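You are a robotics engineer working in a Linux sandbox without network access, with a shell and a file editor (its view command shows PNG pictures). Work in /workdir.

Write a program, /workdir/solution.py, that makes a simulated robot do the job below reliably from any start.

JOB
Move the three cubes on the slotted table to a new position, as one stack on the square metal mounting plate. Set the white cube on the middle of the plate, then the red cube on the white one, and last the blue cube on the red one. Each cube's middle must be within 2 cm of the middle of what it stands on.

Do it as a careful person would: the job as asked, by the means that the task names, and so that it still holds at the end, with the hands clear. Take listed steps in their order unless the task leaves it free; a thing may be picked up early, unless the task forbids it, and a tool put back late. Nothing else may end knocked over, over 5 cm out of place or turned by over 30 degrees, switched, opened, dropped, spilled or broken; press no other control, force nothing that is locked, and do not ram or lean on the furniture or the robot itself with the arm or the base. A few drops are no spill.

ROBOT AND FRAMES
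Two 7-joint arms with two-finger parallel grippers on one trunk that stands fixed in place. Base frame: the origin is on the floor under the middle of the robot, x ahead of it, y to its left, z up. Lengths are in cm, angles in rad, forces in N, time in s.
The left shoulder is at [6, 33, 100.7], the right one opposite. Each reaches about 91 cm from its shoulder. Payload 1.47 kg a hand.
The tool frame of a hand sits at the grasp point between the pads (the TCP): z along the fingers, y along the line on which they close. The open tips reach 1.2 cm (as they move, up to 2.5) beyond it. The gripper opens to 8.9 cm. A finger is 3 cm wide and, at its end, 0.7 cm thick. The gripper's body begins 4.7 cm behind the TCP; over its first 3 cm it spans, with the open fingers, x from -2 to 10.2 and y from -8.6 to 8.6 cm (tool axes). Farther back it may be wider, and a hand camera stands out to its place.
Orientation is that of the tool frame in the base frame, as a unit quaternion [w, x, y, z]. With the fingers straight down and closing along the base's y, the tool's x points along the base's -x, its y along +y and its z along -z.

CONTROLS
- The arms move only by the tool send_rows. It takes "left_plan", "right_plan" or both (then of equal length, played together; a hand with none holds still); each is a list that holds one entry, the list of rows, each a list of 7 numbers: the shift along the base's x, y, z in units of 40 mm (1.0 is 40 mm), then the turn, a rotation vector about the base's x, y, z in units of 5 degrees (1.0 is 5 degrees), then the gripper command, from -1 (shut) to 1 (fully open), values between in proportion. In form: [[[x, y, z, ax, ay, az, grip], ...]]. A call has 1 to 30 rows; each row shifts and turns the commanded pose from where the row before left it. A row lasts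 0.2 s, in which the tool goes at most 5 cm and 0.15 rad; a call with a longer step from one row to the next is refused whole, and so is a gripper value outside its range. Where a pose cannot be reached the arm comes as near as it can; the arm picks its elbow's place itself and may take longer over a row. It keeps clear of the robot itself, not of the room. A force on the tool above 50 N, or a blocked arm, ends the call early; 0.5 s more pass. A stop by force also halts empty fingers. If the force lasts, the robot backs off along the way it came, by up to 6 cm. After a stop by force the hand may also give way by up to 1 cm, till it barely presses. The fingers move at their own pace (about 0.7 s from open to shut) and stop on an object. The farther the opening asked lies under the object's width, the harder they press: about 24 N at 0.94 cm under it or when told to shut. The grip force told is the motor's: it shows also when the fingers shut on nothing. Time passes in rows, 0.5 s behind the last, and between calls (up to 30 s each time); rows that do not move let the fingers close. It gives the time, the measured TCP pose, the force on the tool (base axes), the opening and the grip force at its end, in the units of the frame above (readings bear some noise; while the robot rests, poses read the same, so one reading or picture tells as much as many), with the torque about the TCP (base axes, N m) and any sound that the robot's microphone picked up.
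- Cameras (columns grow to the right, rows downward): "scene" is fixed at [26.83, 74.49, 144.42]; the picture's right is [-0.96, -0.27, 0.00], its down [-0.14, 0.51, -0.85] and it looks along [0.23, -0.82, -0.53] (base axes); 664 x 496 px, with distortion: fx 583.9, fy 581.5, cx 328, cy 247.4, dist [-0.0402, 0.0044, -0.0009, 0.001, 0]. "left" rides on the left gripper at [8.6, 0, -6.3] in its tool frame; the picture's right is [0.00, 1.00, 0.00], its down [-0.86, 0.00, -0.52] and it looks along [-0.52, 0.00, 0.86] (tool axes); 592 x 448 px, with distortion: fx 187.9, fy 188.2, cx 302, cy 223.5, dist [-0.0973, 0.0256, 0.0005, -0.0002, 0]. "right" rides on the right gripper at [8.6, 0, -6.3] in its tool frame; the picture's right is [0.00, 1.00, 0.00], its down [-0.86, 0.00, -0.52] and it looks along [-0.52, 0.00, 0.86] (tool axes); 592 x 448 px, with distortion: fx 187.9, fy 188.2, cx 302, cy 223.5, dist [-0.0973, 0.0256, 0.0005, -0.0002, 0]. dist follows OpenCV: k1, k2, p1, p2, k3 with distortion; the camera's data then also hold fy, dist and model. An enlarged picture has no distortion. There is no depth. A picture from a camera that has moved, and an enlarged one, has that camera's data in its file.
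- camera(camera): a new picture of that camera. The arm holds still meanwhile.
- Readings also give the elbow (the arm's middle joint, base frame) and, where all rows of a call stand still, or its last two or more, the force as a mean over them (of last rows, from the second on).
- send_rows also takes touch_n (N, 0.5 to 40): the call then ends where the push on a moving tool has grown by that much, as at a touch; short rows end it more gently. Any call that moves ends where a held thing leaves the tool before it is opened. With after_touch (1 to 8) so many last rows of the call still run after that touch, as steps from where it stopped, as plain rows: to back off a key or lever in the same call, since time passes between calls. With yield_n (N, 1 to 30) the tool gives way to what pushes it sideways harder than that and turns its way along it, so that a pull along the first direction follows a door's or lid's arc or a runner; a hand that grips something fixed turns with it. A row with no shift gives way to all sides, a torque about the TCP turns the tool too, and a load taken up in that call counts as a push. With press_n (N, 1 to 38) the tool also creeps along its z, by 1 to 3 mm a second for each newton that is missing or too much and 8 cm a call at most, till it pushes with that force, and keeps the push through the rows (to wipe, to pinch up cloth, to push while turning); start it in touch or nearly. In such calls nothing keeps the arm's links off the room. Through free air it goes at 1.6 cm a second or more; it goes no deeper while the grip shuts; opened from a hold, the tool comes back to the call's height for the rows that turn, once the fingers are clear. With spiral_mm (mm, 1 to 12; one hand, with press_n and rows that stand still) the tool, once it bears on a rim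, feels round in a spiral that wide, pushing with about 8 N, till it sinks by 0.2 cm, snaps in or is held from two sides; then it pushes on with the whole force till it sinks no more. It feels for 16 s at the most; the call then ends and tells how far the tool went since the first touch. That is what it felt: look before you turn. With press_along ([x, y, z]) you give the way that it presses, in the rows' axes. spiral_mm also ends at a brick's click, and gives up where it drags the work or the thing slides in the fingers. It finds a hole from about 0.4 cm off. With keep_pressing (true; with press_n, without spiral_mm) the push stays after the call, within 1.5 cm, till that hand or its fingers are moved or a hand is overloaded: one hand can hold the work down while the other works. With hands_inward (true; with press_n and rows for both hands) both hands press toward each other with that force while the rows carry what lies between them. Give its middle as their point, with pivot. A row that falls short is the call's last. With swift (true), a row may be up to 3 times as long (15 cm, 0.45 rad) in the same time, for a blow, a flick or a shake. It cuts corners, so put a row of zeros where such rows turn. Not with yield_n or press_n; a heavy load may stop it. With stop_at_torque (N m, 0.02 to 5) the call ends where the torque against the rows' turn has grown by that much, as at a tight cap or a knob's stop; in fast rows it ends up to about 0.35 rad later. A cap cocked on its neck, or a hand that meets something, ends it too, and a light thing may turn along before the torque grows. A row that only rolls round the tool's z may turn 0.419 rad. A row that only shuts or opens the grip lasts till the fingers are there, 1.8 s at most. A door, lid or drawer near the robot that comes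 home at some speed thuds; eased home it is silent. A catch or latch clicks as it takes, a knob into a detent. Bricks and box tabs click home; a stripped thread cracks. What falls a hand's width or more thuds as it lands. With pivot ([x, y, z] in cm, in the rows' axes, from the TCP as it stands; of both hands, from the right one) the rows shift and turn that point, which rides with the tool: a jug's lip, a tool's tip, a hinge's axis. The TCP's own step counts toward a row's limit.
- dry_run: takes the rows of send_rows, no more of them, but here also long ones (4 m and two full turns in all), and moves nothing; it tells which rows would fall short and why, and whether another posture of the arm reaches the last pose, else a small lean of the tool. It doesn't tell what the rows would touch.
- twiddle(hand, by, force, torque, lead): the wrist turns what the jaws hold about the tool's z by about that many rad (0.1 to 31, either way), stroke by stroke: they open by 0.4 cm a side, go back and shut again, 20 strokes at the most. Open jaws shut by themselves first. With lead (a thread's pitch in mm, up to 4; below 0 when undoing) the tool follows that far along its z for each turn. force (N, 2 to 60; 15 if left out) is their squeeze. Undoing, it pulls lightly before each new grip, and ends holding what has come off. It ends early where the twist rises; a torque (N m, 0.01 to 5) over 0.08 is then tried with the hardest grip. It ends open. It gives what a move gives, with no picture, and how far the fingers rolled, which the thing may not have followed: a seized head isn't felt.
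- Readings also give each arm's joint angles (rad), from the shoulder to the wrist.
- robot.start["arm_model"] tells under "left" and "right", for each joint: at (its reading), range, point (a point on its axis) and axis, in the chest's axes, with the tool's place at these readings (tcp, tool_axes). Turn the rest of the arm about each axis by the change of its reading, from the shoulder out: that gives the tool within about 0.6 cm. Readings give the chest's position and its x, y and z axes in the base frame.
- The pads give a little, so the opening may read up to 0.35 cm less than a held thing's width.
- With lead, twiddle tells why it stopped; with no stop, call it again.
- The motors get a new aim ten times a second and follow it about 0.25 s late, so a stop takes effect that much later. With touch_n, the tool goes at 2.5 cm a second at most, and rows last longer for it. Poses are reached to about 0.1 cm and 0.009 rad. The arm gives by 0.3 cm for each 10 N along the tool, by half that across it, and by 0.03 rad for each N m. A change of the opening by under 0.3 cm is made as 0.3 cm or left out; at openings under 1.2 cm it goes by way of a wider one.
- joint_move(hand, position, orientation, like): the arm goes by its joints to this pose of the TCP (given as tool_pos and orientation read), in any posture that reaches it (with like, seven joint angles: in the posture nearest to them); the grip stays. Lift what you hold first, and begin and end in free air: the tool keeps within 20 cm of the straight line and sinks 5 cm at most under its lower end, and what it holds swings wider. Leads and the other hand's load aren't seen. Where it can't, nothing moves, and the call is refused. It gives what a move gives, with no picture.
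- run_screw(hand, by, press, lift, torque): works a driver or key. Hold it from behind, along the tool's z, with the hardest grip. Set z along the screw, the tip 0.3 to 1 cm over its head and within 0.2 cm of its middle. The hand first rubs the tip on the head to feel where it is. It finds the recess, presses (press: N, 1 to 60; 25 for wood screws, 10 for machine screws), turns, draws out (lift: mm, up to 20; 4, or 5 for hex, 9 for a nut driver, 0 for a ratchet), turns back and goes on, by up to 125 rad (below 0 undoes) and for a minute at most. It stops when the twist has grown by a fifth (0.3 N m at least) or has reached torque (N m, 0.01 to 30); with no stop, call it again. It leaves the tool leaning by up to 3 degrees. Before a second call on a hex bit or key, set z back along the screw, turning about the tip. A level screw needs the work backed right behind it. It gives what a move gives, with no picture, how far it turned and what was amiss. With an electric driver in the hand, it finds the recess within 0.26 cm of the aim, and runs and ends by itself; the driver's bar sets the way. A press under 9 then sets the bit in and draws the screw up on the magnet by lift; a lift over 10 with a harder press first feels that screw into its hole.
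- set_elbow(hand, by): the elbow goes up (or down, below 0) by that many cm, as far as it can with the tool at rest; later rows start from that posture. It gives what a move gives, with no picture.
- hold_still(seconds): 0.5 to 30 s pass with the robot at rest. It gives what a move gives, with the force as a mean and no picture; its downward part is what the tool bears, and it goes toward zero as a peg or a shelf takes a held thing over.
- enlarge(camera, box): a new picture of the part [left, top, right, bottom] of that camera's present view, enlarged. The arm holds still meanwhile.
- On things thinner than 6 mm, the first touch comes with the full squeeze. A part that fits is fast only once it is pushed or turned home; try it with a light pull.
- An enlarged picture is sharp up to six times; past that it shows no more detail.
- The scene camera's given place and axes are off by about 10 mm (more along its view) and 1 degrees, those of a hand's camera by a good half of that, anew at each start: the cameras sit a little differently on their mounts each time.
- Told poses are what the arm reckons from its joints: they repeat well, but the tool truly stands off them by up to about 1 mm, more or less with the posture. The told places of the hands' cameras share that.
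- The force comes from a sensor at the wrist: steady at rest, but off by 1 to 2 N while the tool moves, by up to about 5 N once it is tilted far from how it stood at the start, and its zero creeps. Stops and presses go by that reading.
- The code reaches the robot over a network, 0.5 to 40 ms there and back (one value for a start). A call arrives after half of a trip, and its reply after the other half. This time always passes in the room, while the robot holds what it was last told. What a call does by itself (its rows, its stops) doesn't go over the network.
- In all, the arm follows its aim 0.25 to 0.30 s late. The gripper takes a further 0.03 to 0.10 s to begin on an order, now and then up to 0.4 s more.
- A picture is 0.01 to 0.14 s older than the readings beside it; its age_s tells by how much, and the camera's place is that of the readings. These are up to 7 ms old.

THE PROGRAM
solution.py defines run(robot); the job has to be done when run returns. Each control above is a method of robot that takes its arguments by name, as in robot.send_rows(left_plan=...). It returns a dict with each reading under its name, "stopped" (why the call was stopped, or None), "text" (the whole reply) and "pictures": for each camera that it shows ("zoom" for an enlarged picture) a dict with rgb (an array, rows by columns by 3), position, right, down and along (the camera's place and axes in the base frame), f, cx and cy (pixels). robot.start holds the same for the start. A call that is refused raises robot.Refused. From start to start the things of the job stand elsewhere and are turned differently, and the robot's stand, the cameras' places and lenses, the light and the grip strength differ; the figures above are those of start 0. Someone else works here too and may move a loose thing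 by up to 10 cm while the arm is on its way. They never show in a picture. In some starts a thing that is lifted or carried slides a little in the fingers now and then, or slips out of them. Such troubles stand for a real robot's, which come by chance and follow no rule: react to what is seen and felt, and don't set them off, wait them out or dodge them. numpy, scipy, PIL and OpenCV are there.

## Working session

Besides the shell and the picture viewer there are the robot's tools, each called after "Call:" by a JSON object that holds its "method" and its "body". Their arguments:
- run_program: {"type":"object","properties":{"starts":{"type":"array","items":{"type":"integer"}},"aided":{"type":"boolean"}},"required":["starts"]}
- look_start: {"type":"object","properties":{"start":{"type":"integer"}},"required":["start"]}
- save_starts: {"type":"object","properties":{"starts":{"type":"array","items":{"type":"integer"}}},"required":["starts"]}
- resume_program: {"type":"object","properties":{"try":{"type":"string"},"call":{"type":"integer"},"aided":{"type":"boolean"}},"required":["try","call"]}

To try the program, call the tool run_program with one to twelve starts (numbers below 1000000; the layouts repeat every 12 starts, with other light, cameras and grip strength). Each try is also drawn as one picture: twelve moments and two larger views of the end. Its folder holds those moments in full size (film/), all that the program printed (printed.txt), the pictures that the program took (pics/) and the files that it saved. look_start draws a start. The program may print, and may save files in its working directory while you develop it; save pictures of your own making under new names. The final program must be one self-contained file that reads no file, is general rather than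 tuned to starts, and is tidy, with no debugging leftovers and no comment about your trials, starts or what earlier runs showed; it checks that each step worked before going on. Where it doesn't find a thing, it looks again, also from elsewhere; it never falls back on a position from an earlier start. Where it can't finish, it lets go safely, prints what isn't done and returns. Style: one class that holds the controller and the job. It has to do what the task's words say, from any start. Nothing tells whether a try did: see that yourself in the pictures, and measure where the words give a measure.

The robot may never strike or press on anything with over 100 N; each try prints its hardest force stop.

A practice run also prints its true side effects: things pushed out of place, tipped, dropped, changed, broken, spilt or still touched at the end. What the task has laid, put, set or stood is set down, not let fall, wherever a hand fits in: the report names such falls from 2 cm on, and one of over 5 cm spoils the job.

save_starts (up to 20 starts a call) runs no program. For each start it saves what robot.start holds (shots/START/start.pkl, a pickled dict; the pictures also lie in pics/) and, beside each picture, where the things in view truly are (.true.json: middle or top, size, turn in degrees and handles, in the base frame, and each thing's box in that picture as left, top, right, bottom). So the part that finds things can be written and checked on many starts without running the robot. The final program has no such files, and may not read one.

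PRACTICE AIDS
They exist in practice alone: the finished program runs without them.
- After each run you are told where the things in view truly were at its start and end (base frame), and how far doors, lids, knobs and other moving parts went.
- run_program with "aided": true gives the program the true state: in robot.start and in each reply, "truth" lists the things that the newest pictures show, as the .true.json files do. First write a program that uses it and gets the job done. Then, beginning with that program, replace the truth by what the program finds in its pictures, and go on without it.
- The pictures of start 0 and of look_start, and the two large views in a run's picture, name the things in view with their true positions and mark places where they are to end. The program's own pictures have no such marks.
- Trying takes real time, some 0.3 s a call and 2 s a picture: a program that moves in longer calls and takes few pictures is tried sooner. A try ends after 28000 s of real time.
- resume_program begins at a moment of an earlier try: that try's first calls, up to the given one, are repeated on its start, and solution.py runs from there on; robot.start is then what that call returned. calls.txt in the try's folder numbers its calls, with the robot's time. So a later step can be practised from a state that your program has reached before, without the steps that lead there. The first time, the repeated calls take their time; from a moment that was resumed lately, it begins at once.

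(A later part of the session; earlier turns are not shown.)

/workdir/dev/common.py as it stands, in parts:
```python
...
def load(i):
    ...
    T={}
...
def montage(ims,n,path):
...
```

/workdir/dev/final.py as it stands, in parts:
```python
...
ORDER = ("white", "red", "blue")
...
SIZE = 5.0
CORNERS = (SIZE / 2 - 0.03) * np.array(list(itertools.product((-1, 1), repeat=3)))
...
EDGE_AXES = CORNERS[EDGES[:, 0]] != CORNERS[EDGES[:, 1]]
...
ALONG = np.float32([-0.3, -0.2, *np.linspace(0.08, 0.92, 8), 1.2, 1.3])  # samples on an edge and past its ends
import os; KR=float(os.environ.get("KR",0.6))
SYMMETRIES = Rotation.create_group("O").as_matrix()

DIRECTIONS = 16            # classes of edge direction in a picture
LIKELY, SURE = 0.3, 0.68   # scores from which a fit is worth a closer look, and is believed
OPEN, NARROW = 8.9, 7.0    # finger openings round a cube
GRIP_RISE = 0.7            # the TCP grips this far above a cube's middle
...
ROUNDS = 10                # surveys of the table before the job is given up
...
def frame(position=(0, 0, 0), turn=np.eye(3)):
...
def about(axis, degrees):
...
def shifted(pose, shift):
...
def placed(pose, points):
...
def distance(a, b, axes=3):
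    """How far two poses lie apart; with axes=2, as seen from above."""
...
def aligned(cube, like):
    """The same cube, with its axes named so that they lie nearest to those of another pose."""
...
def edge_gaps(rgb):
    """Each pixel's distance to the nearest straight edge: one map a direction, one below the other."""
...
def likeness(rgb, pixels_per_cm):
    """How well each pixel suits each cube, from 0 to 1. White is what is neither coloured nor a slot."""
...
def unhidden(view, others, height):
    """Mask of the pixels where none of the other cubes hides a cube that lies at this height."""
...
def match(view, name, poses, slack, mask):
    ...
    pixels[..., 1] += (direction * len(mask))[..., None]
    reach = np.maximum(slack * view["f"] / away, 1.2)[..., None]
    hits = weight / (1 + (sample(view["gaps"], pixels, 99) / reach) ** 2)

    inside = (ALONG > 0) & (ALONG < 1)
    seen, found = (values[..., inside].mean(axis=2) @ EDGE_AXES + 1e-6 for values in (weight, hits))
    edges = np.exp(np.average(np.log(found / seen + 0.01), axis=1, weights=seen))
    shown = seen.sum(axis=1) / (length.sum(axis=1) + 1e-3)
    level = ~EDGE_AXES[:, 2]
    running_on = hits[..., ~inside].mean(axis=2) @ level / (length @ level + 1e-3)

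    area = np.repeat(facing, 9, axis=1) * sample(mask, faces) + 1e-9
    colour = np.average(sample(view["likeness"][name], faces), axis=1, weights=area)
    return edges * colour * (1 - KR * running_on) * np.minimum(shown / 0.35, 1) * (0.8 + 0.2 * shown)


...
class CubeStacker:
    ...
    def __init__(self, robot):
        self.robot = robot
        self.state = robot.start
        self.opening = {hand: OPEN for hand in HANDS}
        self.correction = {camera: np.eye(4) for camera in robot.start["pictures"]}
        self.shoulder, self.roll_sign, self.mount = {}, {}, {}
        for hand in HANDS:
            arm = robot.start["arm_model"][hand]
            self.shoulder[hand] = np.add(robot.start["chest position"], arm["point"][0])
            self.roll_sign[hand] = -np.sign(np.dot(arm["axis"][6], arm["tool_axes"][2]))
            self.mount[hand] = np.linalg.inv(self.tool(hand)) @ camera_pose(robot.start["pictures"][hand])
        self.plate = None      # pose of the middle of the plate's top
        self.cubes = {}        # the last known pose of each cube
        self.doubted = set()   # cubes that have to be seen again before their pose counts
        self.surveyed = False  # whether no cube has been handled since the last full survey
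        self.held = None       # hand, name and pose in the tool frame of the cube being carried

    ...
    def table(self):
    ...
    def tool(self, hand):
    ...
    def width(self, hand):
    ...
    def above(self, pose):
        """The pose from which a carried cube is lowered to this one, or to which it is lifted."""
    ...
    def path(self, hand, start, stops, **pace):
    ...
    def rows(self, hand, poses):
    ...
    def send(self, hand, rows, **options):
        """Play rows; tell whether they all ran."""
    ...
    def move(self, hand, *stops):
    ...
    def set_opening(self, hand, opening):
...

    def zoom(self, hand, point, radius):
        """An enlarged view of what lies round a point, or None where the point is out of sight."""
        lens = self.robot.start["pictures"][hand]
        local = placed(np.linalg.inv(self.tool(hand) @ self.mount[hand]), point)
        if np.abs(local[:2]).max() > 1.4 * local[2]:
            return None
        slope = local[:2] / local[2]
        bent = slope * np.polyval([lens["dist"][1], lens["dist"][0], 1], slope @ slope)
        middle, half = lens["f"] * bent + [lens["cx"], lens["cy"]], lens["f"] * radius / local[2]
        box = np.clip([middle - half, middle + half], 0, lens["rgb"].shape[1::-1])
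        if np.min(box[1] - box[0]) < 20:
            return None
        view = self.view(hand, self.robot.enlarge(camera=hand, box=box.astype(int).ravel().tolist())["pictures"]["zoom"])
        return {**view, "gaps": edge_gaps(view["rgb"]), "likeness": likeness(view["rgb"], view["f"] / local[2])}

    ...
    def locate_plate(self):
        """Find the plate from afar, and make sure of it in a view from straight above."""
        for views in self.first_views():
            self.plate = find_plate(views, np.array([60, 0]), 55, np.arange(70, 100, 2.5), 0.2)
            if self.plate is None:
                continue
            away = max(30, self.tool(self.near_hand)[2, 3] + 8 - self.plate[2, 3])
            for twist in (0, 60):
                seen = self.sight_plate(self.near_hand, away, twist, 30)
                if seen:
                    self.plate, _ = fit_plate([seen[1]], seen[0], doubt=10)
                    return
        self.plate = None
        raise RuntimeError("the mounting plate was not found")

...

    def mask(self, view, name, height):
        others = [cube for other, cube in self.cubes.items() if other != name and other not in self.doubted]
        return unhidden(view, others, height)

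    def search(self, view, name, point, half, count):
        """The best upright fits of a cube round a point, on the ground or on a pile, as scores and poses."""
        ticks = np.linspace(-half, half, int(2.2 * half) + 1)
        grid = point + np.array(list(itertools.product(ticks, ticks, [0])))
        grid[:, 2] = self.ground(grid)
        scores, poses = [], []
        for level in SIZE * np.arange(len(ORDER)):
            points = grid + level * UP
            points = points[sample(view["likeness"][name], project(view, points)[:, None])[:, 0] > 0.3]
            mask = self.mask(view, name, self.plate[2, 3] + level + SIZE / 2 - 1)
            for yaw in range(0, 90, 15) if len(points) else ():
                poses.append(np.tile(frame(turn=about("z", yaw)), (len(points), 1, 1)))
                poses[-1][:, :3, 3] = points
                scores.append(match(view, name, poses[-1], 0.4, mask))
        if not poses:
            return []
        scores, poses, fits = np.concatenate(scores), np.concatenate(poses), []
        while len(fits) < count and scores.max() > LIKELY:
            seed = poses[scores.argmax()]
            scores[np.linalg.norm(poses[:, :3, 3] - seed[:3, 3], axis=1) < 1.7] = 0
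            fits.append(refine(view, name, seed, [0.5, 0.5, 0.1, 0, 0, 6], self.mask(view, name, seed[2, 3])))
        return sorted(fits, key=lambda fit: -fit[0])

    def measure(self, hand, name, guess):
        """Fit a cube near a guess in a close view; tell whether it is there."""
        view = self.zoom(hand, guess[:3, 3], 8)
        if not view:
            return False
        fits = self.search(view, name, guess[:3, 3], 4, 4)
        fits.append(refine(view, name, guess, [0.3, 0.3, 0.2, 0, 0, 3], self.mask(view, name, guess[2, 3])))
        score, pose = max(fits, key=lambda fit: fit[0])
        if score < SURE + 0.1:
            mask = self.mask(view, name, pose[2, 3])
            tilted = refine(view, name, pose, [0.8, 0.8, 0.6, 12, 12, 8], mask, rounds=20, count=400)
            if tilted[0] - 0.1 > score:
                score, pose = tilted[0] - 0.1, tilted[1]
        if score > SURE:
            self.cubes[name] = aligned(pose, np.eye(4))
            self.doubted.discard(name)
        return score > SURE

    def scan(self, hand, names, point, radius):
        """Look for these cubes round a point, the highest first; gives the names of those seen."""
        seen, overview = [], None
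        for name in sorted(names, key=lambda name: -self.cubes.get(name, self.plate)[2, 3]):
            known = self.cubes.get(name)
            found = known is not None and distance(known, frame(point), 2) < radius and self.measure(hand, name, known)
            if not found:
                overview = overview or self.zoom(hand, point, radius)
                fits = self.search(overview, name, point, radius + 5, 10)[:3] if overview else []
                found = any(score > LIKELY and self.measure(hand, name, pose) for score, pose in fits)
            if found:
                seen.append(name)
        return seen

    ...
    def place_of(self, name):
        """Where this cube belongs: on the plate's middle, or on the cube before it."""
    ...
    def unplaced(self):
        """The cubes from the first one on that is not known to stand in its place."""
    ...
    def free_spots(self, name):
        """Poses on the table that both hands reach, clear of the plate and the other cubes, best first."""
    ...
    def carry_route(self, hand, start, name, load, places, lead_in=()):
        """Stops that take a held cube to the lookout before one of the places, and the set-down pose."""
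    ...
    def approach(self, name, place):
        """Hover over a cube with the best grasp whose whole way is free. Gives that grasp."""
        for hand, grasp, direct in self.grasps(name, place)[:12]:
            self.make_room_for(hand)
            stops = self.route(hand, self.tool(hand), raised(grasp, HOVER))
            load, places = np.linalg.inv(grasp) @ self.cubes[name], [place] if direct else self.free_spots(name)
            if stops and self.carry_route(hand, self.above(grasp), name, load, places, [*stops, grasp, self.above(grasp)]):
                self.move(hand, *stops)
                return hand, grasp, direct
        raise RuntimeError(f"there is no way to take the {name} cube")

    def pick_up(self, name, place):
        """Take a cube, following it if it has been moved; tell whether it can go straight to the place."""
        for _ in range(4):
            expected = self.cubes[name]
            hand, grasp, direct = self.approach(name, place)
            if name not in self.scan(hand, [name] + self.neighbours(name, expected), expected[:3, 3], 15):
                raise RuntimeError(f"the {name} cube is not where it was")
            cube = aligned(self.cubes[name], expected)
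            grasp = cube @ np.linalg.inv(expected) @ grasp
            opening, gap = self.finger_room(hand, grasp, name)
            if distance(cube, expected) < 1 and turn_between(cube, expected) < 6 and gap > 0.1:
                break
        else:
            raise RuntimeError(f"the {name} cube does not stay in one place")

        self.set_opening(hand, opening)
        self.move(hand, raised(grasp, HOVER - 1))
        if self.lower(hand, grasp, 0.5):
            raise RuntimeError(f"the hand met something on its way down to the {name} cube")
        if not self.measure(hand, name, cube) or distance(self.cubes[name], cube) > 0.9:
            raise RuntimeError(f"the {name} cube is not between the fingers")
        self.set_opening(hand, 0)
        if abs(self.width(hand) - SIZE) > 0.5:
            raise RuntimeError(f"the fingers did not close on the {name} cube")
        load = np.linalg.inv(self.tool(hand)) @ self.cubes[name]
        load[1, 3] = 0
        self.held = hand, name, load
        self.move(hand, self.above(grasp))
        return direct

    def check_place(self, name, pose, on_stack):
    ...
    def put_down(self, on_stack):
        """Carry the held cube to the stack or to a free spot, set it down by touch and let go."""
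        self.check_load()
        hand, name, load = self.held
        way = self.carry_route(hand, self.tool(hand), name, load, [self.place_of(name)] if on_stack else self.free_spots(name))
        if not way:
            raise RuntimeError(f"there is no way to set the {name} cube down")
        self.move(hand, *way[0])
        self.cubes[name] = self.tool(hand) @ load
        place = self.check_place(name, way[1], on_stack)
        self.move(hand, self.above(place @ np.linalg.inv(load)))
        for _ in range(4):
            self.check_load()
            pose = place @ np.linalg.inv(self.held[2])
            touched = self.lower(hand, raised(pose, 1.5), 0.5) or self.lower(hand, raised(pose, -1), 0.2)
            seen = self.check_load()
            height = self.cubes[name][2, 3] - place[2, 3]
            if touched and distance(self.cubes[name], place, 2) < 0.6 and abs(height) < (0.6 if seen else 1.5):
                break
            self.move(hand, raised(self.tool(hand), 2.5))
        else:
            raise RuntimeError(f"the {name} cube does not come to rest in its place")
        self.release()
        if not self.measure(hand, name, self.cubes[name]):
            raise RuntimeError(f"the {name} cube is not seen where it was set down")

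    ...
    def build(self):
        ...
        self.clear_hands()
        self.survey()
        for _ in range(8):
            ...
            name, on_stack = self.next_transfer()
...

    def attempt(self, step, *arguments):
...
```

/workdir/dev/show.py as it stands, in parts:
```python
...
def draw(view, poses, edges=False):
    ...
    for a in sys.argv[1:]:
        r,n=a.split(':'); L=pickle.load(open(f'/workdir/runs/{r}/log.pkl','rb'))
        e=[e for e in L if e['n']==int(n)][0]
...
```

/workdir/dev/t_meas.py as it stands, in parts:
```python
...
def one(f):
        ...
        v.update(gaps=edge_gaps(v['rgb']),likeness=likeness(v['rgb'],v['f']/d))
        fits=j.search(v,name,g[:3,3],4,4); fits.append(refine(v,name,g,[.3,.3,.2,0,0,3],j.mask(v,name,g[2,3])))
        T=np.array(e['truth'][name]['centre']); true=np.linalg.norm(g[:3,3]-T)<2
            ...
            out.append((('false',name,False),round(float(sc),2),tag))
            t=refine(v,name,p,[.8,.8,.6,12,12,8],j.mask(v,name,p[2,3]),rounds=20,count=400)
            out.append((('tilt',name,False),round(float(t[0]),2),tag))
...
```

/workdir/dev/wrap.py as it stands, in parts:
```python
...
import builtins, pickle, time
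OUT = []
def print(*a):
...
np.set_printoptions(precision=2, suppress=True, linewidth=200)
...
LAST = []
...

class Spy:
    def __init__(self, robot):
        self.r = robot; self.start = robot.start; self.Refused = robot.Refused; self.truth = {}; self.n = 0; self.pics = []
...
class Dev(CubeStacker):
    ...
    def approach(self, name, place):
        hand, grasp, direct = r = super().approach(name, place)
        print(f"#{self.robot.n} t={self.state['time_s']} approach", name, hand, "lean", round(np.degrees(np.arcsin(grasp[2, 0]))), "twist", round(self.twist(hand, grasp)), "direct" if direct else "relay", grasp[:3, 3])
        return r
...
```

View /workdir/pics/t.png

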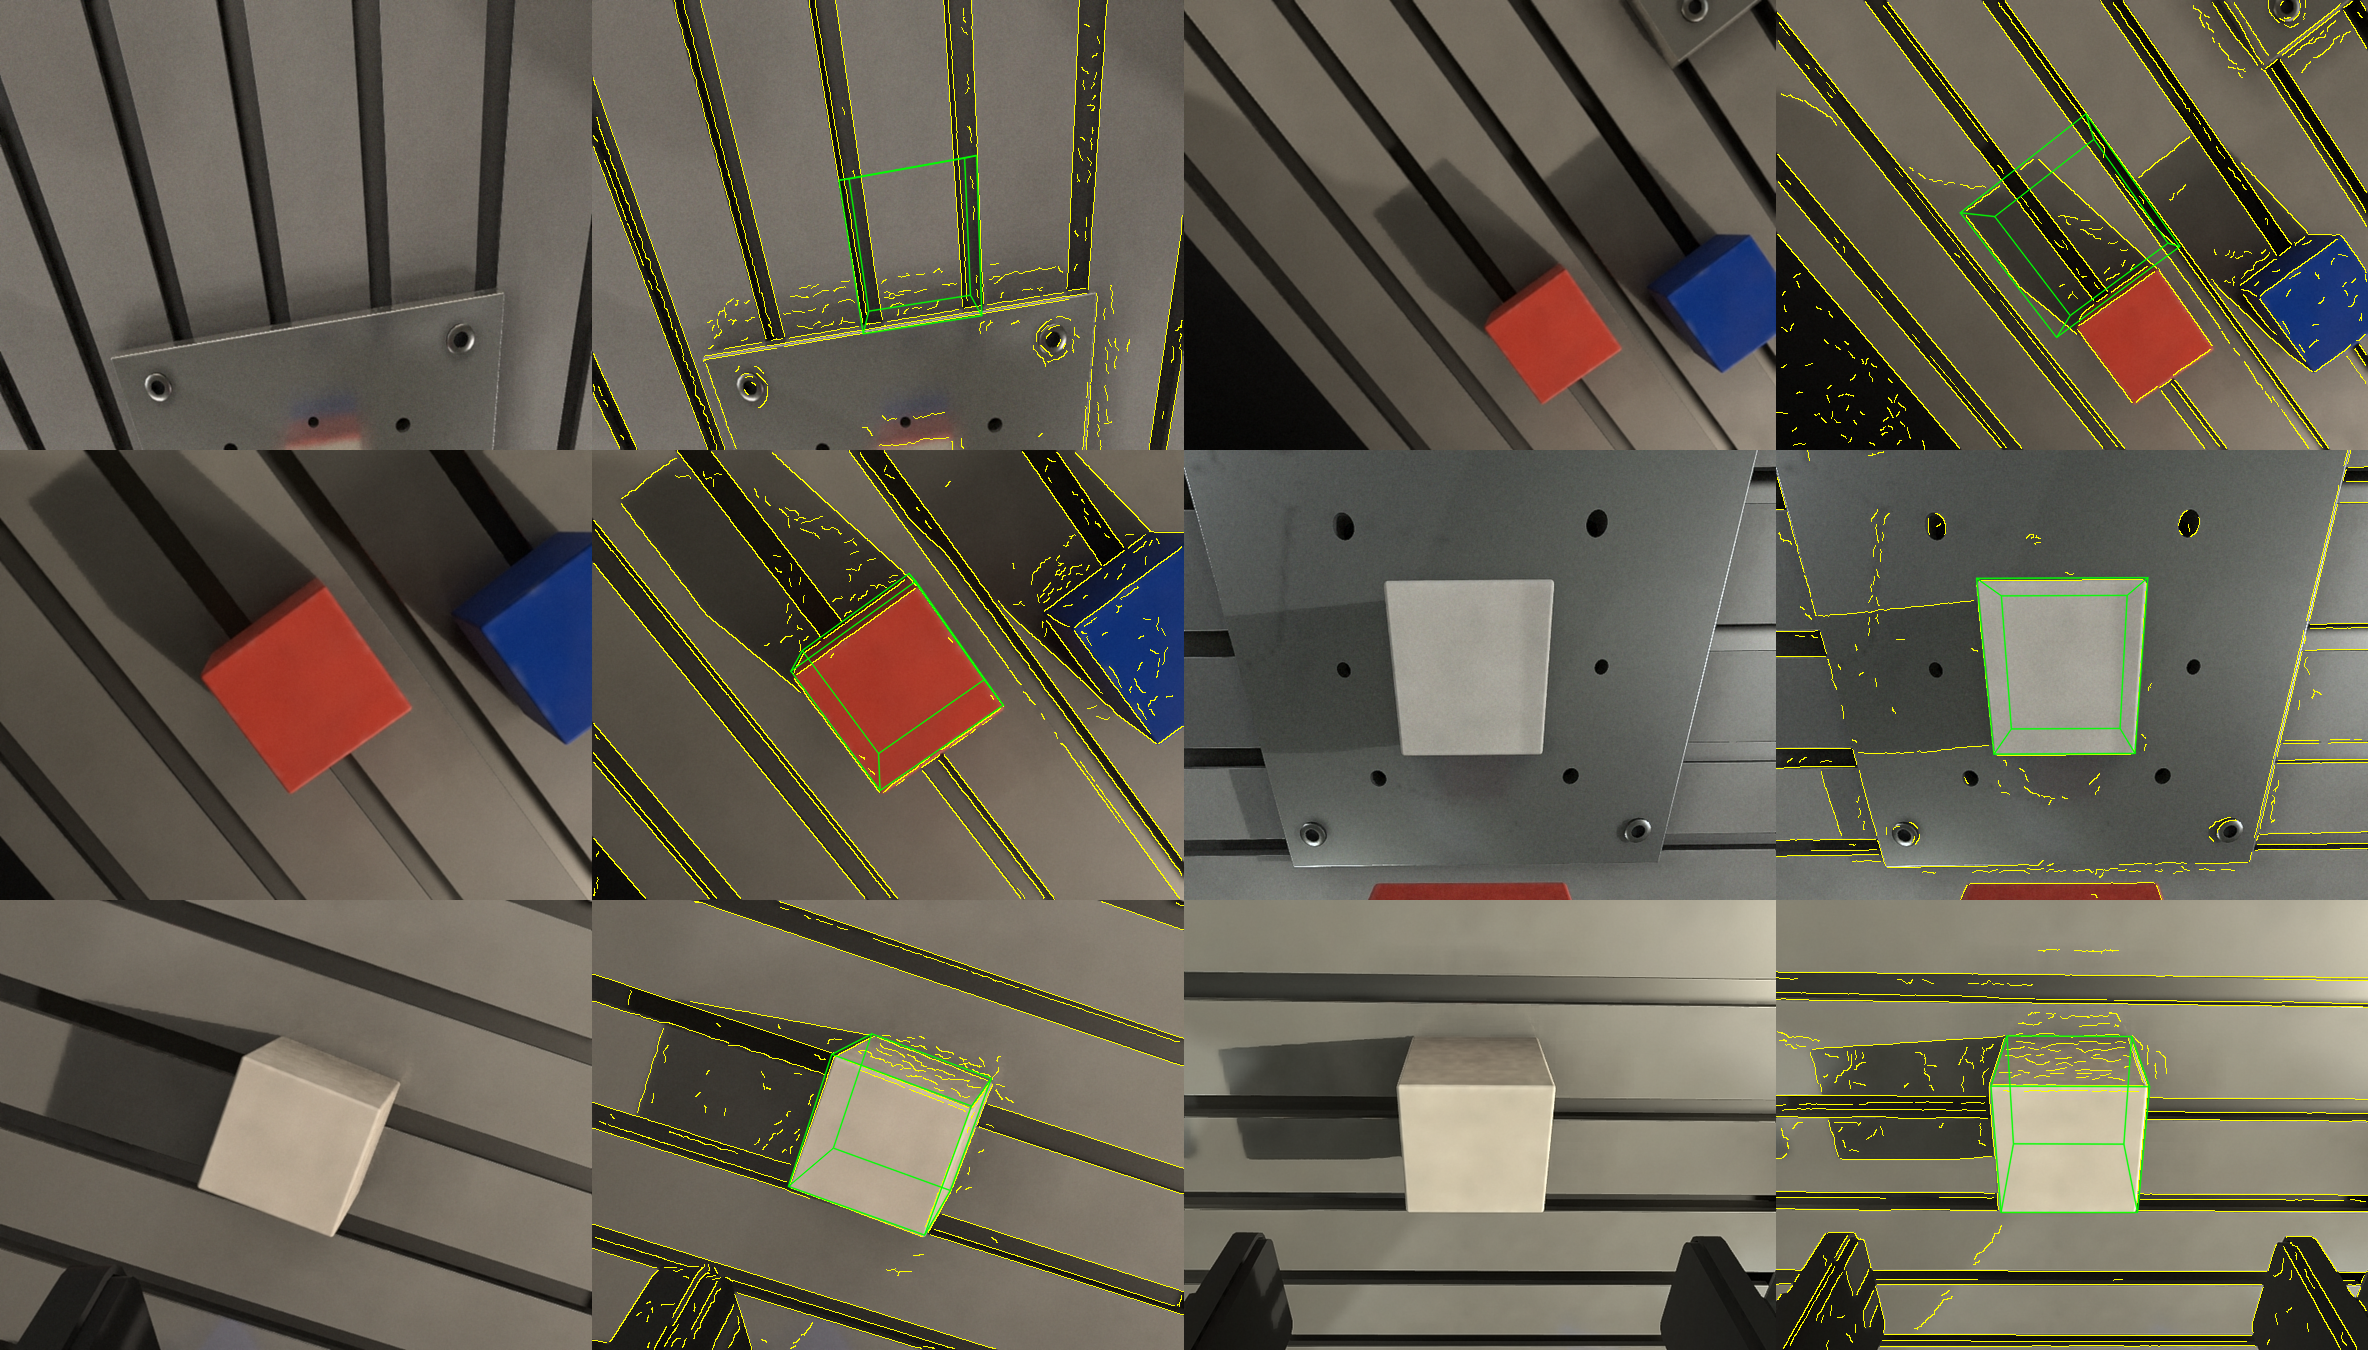

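```bash
cd /workdir/dev; python - <<'E'
s=open('final.py').read()
def rep(a,b):
    global s
    assert s.count(a)==1,(s.count(a),a)
    s=s.replace(a,b)
rep('''    level = ~EDGE_AXES[:, 2]
    running_on = hits[..., ~inside].mean(axis=2) @ level / (length @ level + 1e-3)
''','''    level = (1 - turns[:, 2] ** 8) @ EDGE_AXES.T
    running_on = (level * hits[..., ~inside].mean(axis=2)).sum(axis=1) / ((level * length).sum(axis=1) + 1e-3)
''')
rep('import os; KR=float(os.environ.get("KR",0.6))\n','')
rep('KR * running_on','0.6 * running_on')
rep('''DIRECTIONS = 16            # classes of edge direction in a picture
LIKELY, SURE = 0.3, 0.68   # scores from which a fit is worth a closer look, and is believed
''','''# Scores that a fit needs to earn a closer look, to confirm an expected pose, and to show a cube in a new place.
# The white cube needs most, since it has the colour of the table.
LIKELY, CONFIRMED = 0.3, 0.52
DISCOVERED = {"white": 0.76, "red": 0.62, "blue": 0.62}

DIRECTIONS = 16            # classes of edge direction in a picture
''')
a=s.index('    def mask(self'); b=s.index('    def search(self')
s=s[:a]+'''    def mask(self, view, name, height):
        others = [cube for other, cube in self.cubes.items() if other != name and other not in self.doubted]
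        return unhidden(view, others, height)

    def fit(self, view, name, guess, spread, **effort):
        """Score and pose of a resting cube near a guess. One with nothing known under it counts for less."""
        score, pose = refine(view, name, guess, spread, self.mask(view, name, guess[2, 3]), **effort)
        tops = [self.table, self.plate[2, 3]]
        tops += [cube[2, 3] + SIZE / 2 for other, cube in self.cubes.items()
                 if other != name and distance(cube, pose, 2) < SIZE]
        gap = np.abs(placed(pose, CORNERS)[:, 2].min() - np.array(tops)).min()
        return score * (1 if gap < 0.8 else 0.75), aligned(pose, np.eye(4))

'''+s[b:]
rep('''fits.append(refine(view, name, seed, [0.5, 0.5, 0.1, 0, 0, 6], self.mask(view, name, seed[2, 3])))''','''fits.append(self.fit(view, name, seed, [0.5, 0.5, 0.1, 0, 0, 6]))''')
a=s.index('    def measure(self'); b=s.index('    def scan(self')
s=s[:a]+'''    def measure(self, hand, name, guess):
        """Fit a cube near a guess in a close view, upright or else tilted; tell whether it is there."""
        view = self.zoom(hand, guess[:3, 3], 8)
        if not view:
            return False
        fits = self.search(view, name, guess[:3, 3], 4, 4) + [self.fit(view, name, guess, [0.3, 0.3, 0.2, 0, 0, 3])]
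        score, pose = max(fits, key=lambda fit: fit[0])
        if score < 0.8:
            tilted = self.fit(view, name, pose, [0.8, 0.8, 0.6, 12, 12, 8], rounds=20, count=400)
            if tilted[0] - 0.1 > score:
                score, pose = tilted[0] - 0.1, tilted[1]
        trusted = name in self.cubes and not (name in self.doubted and name in self.unplaced())
        if score < (CONFIRMED if trusted and distance(pose, self.cubes[name]) < 1 else DISCOVERED[name]):
            return False
        self.cubes[name] = pose
        self.doubted.discard(name)
        return True

'''+s[b:]
rep('''        if score > SURE:
            self.held = hand, name, np.linalg.inv(tool) @ cube
        self.cubes[name] = tool @ self.held[2]
        return score > SURE
''','''        if score > CONFIRMED:
            self.held = hand, name, np.linalg.inv(tool) @ cube
        self.cubes[name] = tool @ self.held[2]
        return score > CONFIRMED
''')
rep('''        for twist in (0, 60):
            stations =''','''        for twist in itertools.islice(self.survey_twists, 2):
            if not self.doubted:
                break
            stations =''')
rep('''        self.held = None       # hand,''','''        self.survey_twists = itertools.cycle((0, 60, 15, -45, 30))
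        self.held = None       # hand,''')
rep('''        way = self.carry_route(hand, self.tool(hand), name, load, [self.place_of(name)] if on_stack else self.free_spots(name))
        if not way:
            raise RuntimeError(f"there is no way to set the {name} cube down")
''','''        way = on_stack and self.carry_route(hand, self.tool(hand), name, load, [self.place_of(name)])
        on_stack = bool(way)
        way = way or self.carry_route(hand, self.tool(hand), name, load, self.free_spots(name))
        if not way:
            raise RuntimeError(f"there is no way to set the {name} cube down")
''')
rep('''"""Carry the held cube to the stack or to a free spot, set it down by touch and let go."""''','''"""Carry the held cube to the stack if asked and in reach, else to a free spot; set it down by touch."""''')
rep('''"""Take a cube, following it if it has been moved; tell whether it can go straight to the place."""''','''"""Take a cube in a way that suits the place, following it if it has been moved."""''')
rep('''            hand, grasp, direct = self.approach(name, place)''','''            hand, grasp = self.approach(name, place)''')
rep('''        self.move(hand, self.above(grasp))
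        return direct
''','''        self.move(hand, self.above(grasp))
''')
rep('''                return hand, grasp, direct
''','''                return hand, grasp
''')
rep('''            self.put_down(self.pick_up(name, self.place_of(name) if on_stack else None))''','''            self.pick_up(name, self.place_of(name) if on_stack else None)
            self.put_down(on_stack)''')
open('final.py','w').write(s)
w=open('wrap.py').read()
w=w.replace('hand, grasp, direct = r =','hand, grasp = r =').replace('"direct" if direct else "relay", ','')
w=w.replace('''_refine = refine
LAST = []
def refine(*a, **k):
    r = _refine(*a, **k); LAST.append((round(float(r[0]), 2), k.get("rounds", 8))); return r
''','''_refine = refine
LAST = []
def refine(*a, **k):
    r = _refine(*a, **k)
    if "axes" in k: LAST.append((round(float(r[0]), 2), 12))
    return r
''').replace('''    def zoom(self, hand''','''    def fit(self, *a, **k):
        r = super().fit(*a, **k); LAST.append((round(float(r[0]), 2), k.get("rounds", 8))); return r
    def zoom(self, hand''')
open('wrap.py','w').write(w)
t=open('t_meas.py').read()
t=t.replace("refine(v,name,g,[.3,.3,.2,0,0,3],j.mask(v,name,g[2,3]))","j.fit(v,name,g,[.3,.3,.2,0,0,3])").replace("refine(v,name,p,[.8,.8,.6,12,12,8],j.mask(v,name,p[2,3]),rounds","j.fit(v,name,p,[.8,.8,.6,12,12,8],rounds")
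open('t_meas.py','w').write(t)
E
export OMP_NUM_THREADS=1 OPENBLAS_NUM_THREADS=1; time python t_meas.py '00[67]'
```

```text
('check_place', 'red', True) 13 med 0.97 [(0.94, '007_start22:86'), (0.95, '006_start505:83'), (0.95, '007_start36:120'), (0.96, '007_start16:83')]
('check_place', 'white', True) 13 med 0.99 [(0.88, '007_start15:63'), (0.91, '007_start13:97'), (0.94, '007_start17:69'), (0.97, '007_start20:63')]
('check_place/scan', 'blue', True) 1 med 0.8 [(0.8, '007_start26:48')]
('check_place/scan', 'red', True) 5 med 0.84 [(0.06, '007_start13:44'), (0.83, '007_start18:56'), (0.84, '007_start21:43'), (0.94, '007_start36:57')]
('false', 'white', False) 111 med 0.38 [(0.54, '007_start23:32'), (0.54, '007_start23:119'), (0.53, '007_start23:150'), (0.53, '007_start20:100')]
('near', 'blue', False) 64 med 0.32 [(0.58, '007_start22:94'), (0.54, '007_start21:93'), (0.53, '007_start36:128'), (0.53, '007_start18:146')]
('near', 'red', False) 71 med 0.39 [(0.56, '007_start23:189'), (0.55, '007_start23:229'), (0.55, '007_start23:209'), (0.54, '007_start23:53')]
('near', 'white', False) 94 med 0.36 [(0.65, '007_start36:99'), (0.64, '007_start18:97'), (0.64, '006_start505:62'), (0.63, '007_start15:63')]
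('pick_up', 'blue', True) 15 med 0.87 [(0.76, '007_start21:79'), (0.84, '007_start15:78'), (0.86, '006_start505:77'), (0.86, '007_start13:111')]
('pick_up', 'red', True) 13 med 0.86 [(0.74, '006_start0:92'), (0.74, '007_start16:56'), (0.81, '007_start36:93'), (0.83, '006_start505:56')]
('pick_up', 'white', True) 18 med 0.79 [(0.64, '007_start21:36'), (0.67, '007_start22:41'), (0.7, '007_start13:72'), (0.7, '007_start15:37')]
('pick_up/scan', 'blue', True) 35 med 0.86 [(0.4, '007_start23:115'), (0.72, '007_start23:47'), (0.74, '007_start23:136'), (0.74, '007_start23:165')]
('pick_up/scan', 'red', True) 25 med 0.9 [(0.65, '007_start16:31'), (0.7, '007_start13:69'), (0.81, '007_start21:31'), (0.85, '007_start23:199')]
('pick_up/scan', 'white', True) 18 med 0.94 [(0.84, '007_start15:33'), (0.85, '007_start21:33'), (0.85, '007_start36:47'), (0.88, '006_start0:47')]
('put_down', 'blue', True) 15 med 0.88 [(0.8, '007_start17:118'), (0.82, '007_start36:128'), (0.84, '006_start505:91'), (0.86, '007_start22:94')]
('put_down', 'red', True) 13 med 0.89 [(0.78, '007_start18:105'), (0.79, '007_start19:67'), (0.81, '007_start21:72'), (0.83, '007_start13:105')]
('put_down', 'white', True) 18 med 0.9 [(0.81, '007_start13:85'), (0.81, '007_start26:78'), (0.84, '007_start36:87'), (0.85, '007_start15:50')]
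('survey/scan stack', 'blue', True) 13 med 0.83 [(0.71, '007_start26:122'), (0.73, '007_start20:96'), (0.76, '007_start21:96'), (0.77, '006_start505:94')]
('survey/scan stack', 'red', True) 13 med 0.8 [(0.72, '006_start505:95'), (0.76, '007_start15:96'), (0.78, '007_start16:95'), (0.79, '007_start17:122')]
('survey/scan stack', 'white', True) 14 med 0.73 [(0.64, '006_start0:133'), (0.64, '007_start20:98'), (0.67, '007_start22:99'), (0.68, '007_start19:94')]
('survey/scan table', 'blue', True) 24 med 0.87 [(0.78, '007_start18:24'), (0.78, '007_start23:121'), (0.79, '007_start23:24'), (0.82, '007_start20:24')]
('survey/scan table', 'red', True) 26 med 0.91 [(0.48, '007_start13:25'), (0.58, '006_start505:25'), (0.7, '007_start23:120'), (0.83, '007_start21:25')]
('survey/scan table', 'white', True) 14 med 0.92 [(0.81, '007_start22:24'), (0.85, '007_start26:24'), (0.87, '007_start15:24'), (0.88, '007_start20:25')]
('tilt', 'white', False) 111 med 0.45 [(0.6, '007_start23:27'), (0.59, '007_start23:154'), (0.59, '007_start23:110'), (0.59, '007_start18:27')]
('wrong', 'blue', False) 1 med 0.4 [(0.4, '007_start23:115')]
real	1m12.219s
user	1m56.845s
sys	0m6.246s
```

```bash
cd /workdir/dev; sed -i 's/"white": 0.76, "red"/"white": 0.72, "red"/' final.py; cat > t_one.py <<'E'
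from show import *
np.set_printoptions(precision=2,suppress=True)
ims=[]
for a in sys.argv[1:]:
    r,n=a.split(':'); e=[e for e in pickle.load(open(f'/workdir/runs/{r}/log.pkl','rb')) if e['n']==int(n)][0]
    j=object.__new__(CubeStacker); j.plate=e['plate']; j.cubes=dict(e['cubes']); j.doubted=set(e['doubted'])
    v=dict(e['view']); g=e['guess']; name=e['name']
    d=placed(np.linalg.inv(v['pose']),g[:3,3])[2]
    v.update(gaps=edge_gaps(v['rgb']),likeness=likeness(v['rgb'],v['f']/d))
    fits=j.search(v,name,g[:3,3],4,4)
    print(a,e['truth'][name]['centre'],e['truth'][name].get('tilt'),v['pose'][:3,3],[(round(float(s),2),p[:3,3]) for s,p in fits])
    ims+=[v['rgb'],draw(v,[p for s,p in fits[:2]],True)]
montage(ims,4 if len(ims)>2 else 2,'/workdir/pics/t.png')
E
python t_one.py 007_start36:99 007_start22:94
```

```text
007_start36:99 [61.5, 24.9, 89.0] 0 [ 62.4   24.72 106.11] [(0.99, array([61.53, 24.95, 89.  ])), (0.65, array([62.28, 24.79, 98.75])), (0.65, array([62.28, 24.79, 98.76])), (0.19, array([62.41, 29.65, 98.89]))]
007_start22:94 [56.5, 24.7, 99.0] 0 [ 64.75  24.78 110.56] [(0.86, array([56.43, 24.85, 98.81])), (0.58, array([54.09, 26.7 , 88.91])), (0.39, array([54.41, 23.36, 88.97])), (0.33, array([53.33, 23.57, 93.77]))]
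```

View /workdir/pics/t.png

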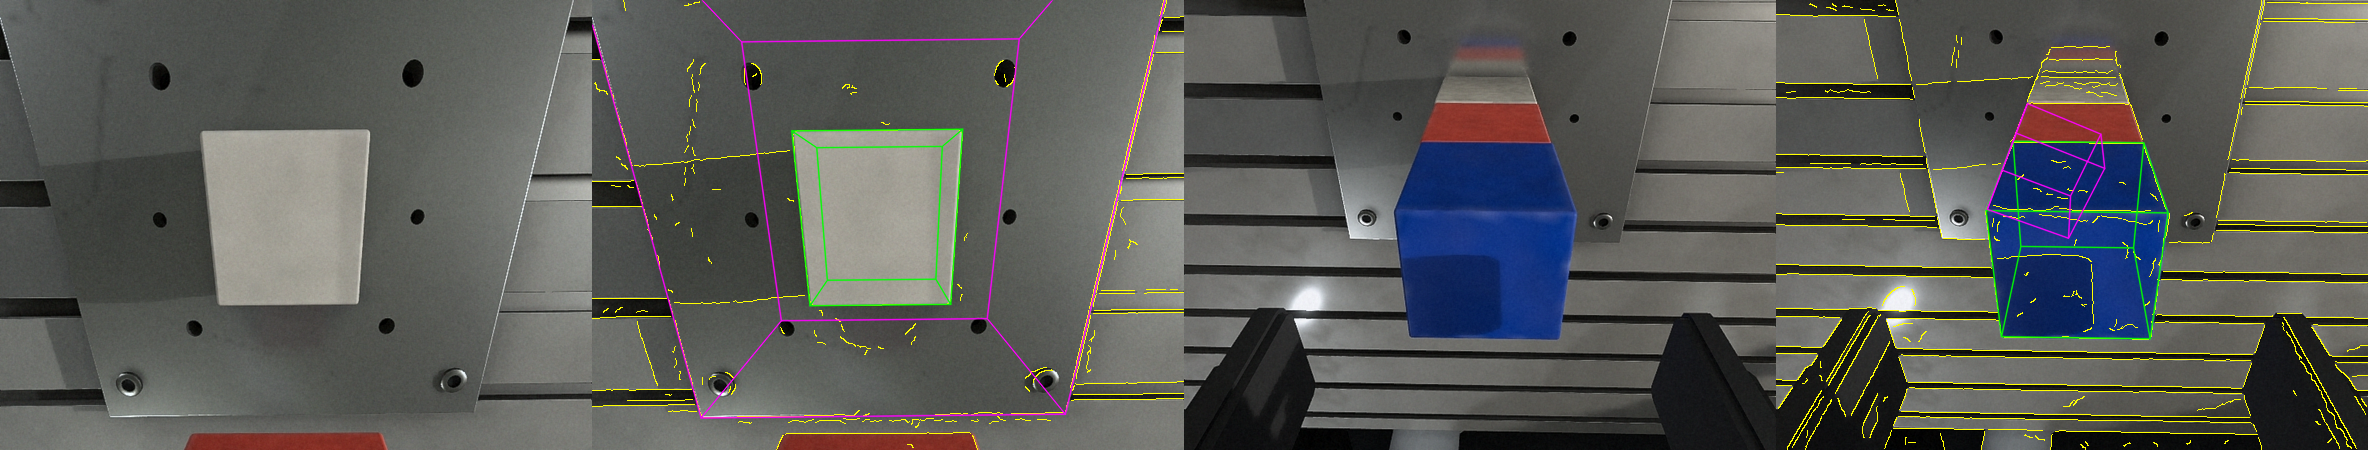

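```bash
cd /workdir/dev; sed -i 's/(1 if gap < 0.8 else 0.75)/(1 if gap < 0.8 else 0.72)/' final.py; cat > faults.py <<'E'
    # ---- fault injection
    def setup(self):
        self.rng = np.random.default_rng(int(self.robot.start["pictures"]["scene"]["rgb"].sum()))
        self.todo = {}
        for name in ORDER:
            self.todo[name] = list(self.rng.choice(KINDS, NF, replace=False))
        print("FAULT plan", {k: [str(x) for x in v] for k, v in self.todo.items()})
    def due(self, name, kind):
        if not hasattr(self, "todo"): self.setup()
        if self.todo[name][:1] == [kind]:
            self.todo[name].pop(0); print("FAULT", kind, name, "at call", self.robot.n); return True
    def pick_up(self, name, place):
        if self.due(name, "moved"):
            a = self.rng.uniform(0, 2 * np.pi); r = self.rng.uniform(2, 10)
            self.cubes[name] = shifted(self.cubes[name], [r * np.cos(a), r * np.sin(a), 0]) @ frame(turn=about("z", self.rng.uniform(-20, 20)))
        super().pick_up(name, place)
    def slip(self, hand):
        self.set_opening(hand, 7.5); self.state = self.robot.hold_still(seconds=0.5); self.set_opening(hand, 0)
        raise RuntimeError("injected slip")
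    def put_down(self, on_stack):
        hand, name, load = self.held
        if on_stack and self.width(hand) > 4:
            way = self.carry_route(hand, self.tool(hand), name, load, [self.place_of(name)])
            if way and self.due(name, "drop"):
                poses = self.path(hand, self.tool(hand), way[0] + [self.above(way[1])])
                k = self.rng.integers(1, len(poses))
                self.send(hand, self.rows(hand, poses[:k + 1])[:-1] + [self.rows(hand, poses[:k + 1])[-1][:6] + [0.6]]); self.opening[hand] = 7
                self.slip(hand)
            if way and self.due(name, "onstack"):
                a = self.rng.uniform(0, 2 * np.pi); r = self.rng.uniform(1.5, 4.5)
                self.move(hand, *way[0]); self.move(hand, shifted(self.above(way[1]), [r * np.cos(a), r * np.sin(a), 0])); self.slip(hand)
            if way and self.due(name, "edge"):
                spot = frame([self.plate[0, 3] + self.rng.uniform(-6, 2), self.plate[1, 3] - 9.8 - self.rng.uniform(0.4, 1.5), self.plate[2, 3] + 3], about("z", self.rng.uniform(-45, 45)))
                w = self.carry_route(hand, self.tool(hand), name, load, [spot])
                if w:
                    self.move(hand, *w[0], self.above(w[1]), w[1]); self.set_opening(hand, OPEN); self.move(hand, self.above(w[1])); self.slip(hand)
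        super().put_down(on_stack)
    def check_place(self, name, pose, on_stack):
        place = super().check_place(name, pose, on_stack)
        if on_stack and self.due(name, "offset"):
            a = self.rng.uniform(0, 2 * np.pi); place = shifted(place, [1.8 * np.cos(a), 1.8 * np.sin(a), 0])
        return place
E
cat > mk.sh <<'E'
#!/bin/bash
# usage: mk.sh [KINDS NF]
cd /workdir/dev
python - "$@" <<'P'
import sys
s=open('final.py').read(); w=open('wrap.py').read()
if len(sys.argv)>1:
    w=w.replace('    #FAULTS\n',open('faults.py').read()).replace('OUT = []',f'OUT = []; KINDS={sys.argv[1].split(",")}; NF={sys.argv[2]}; ROUNDS = 14')
open('../solution.py','w').write(s+w); compile(s+w,'x','exec')
P
E
chmod +x mk.sh; ./mk.sh moved,drop,onstack,edge,offset 1
```

```text
(no output)
```

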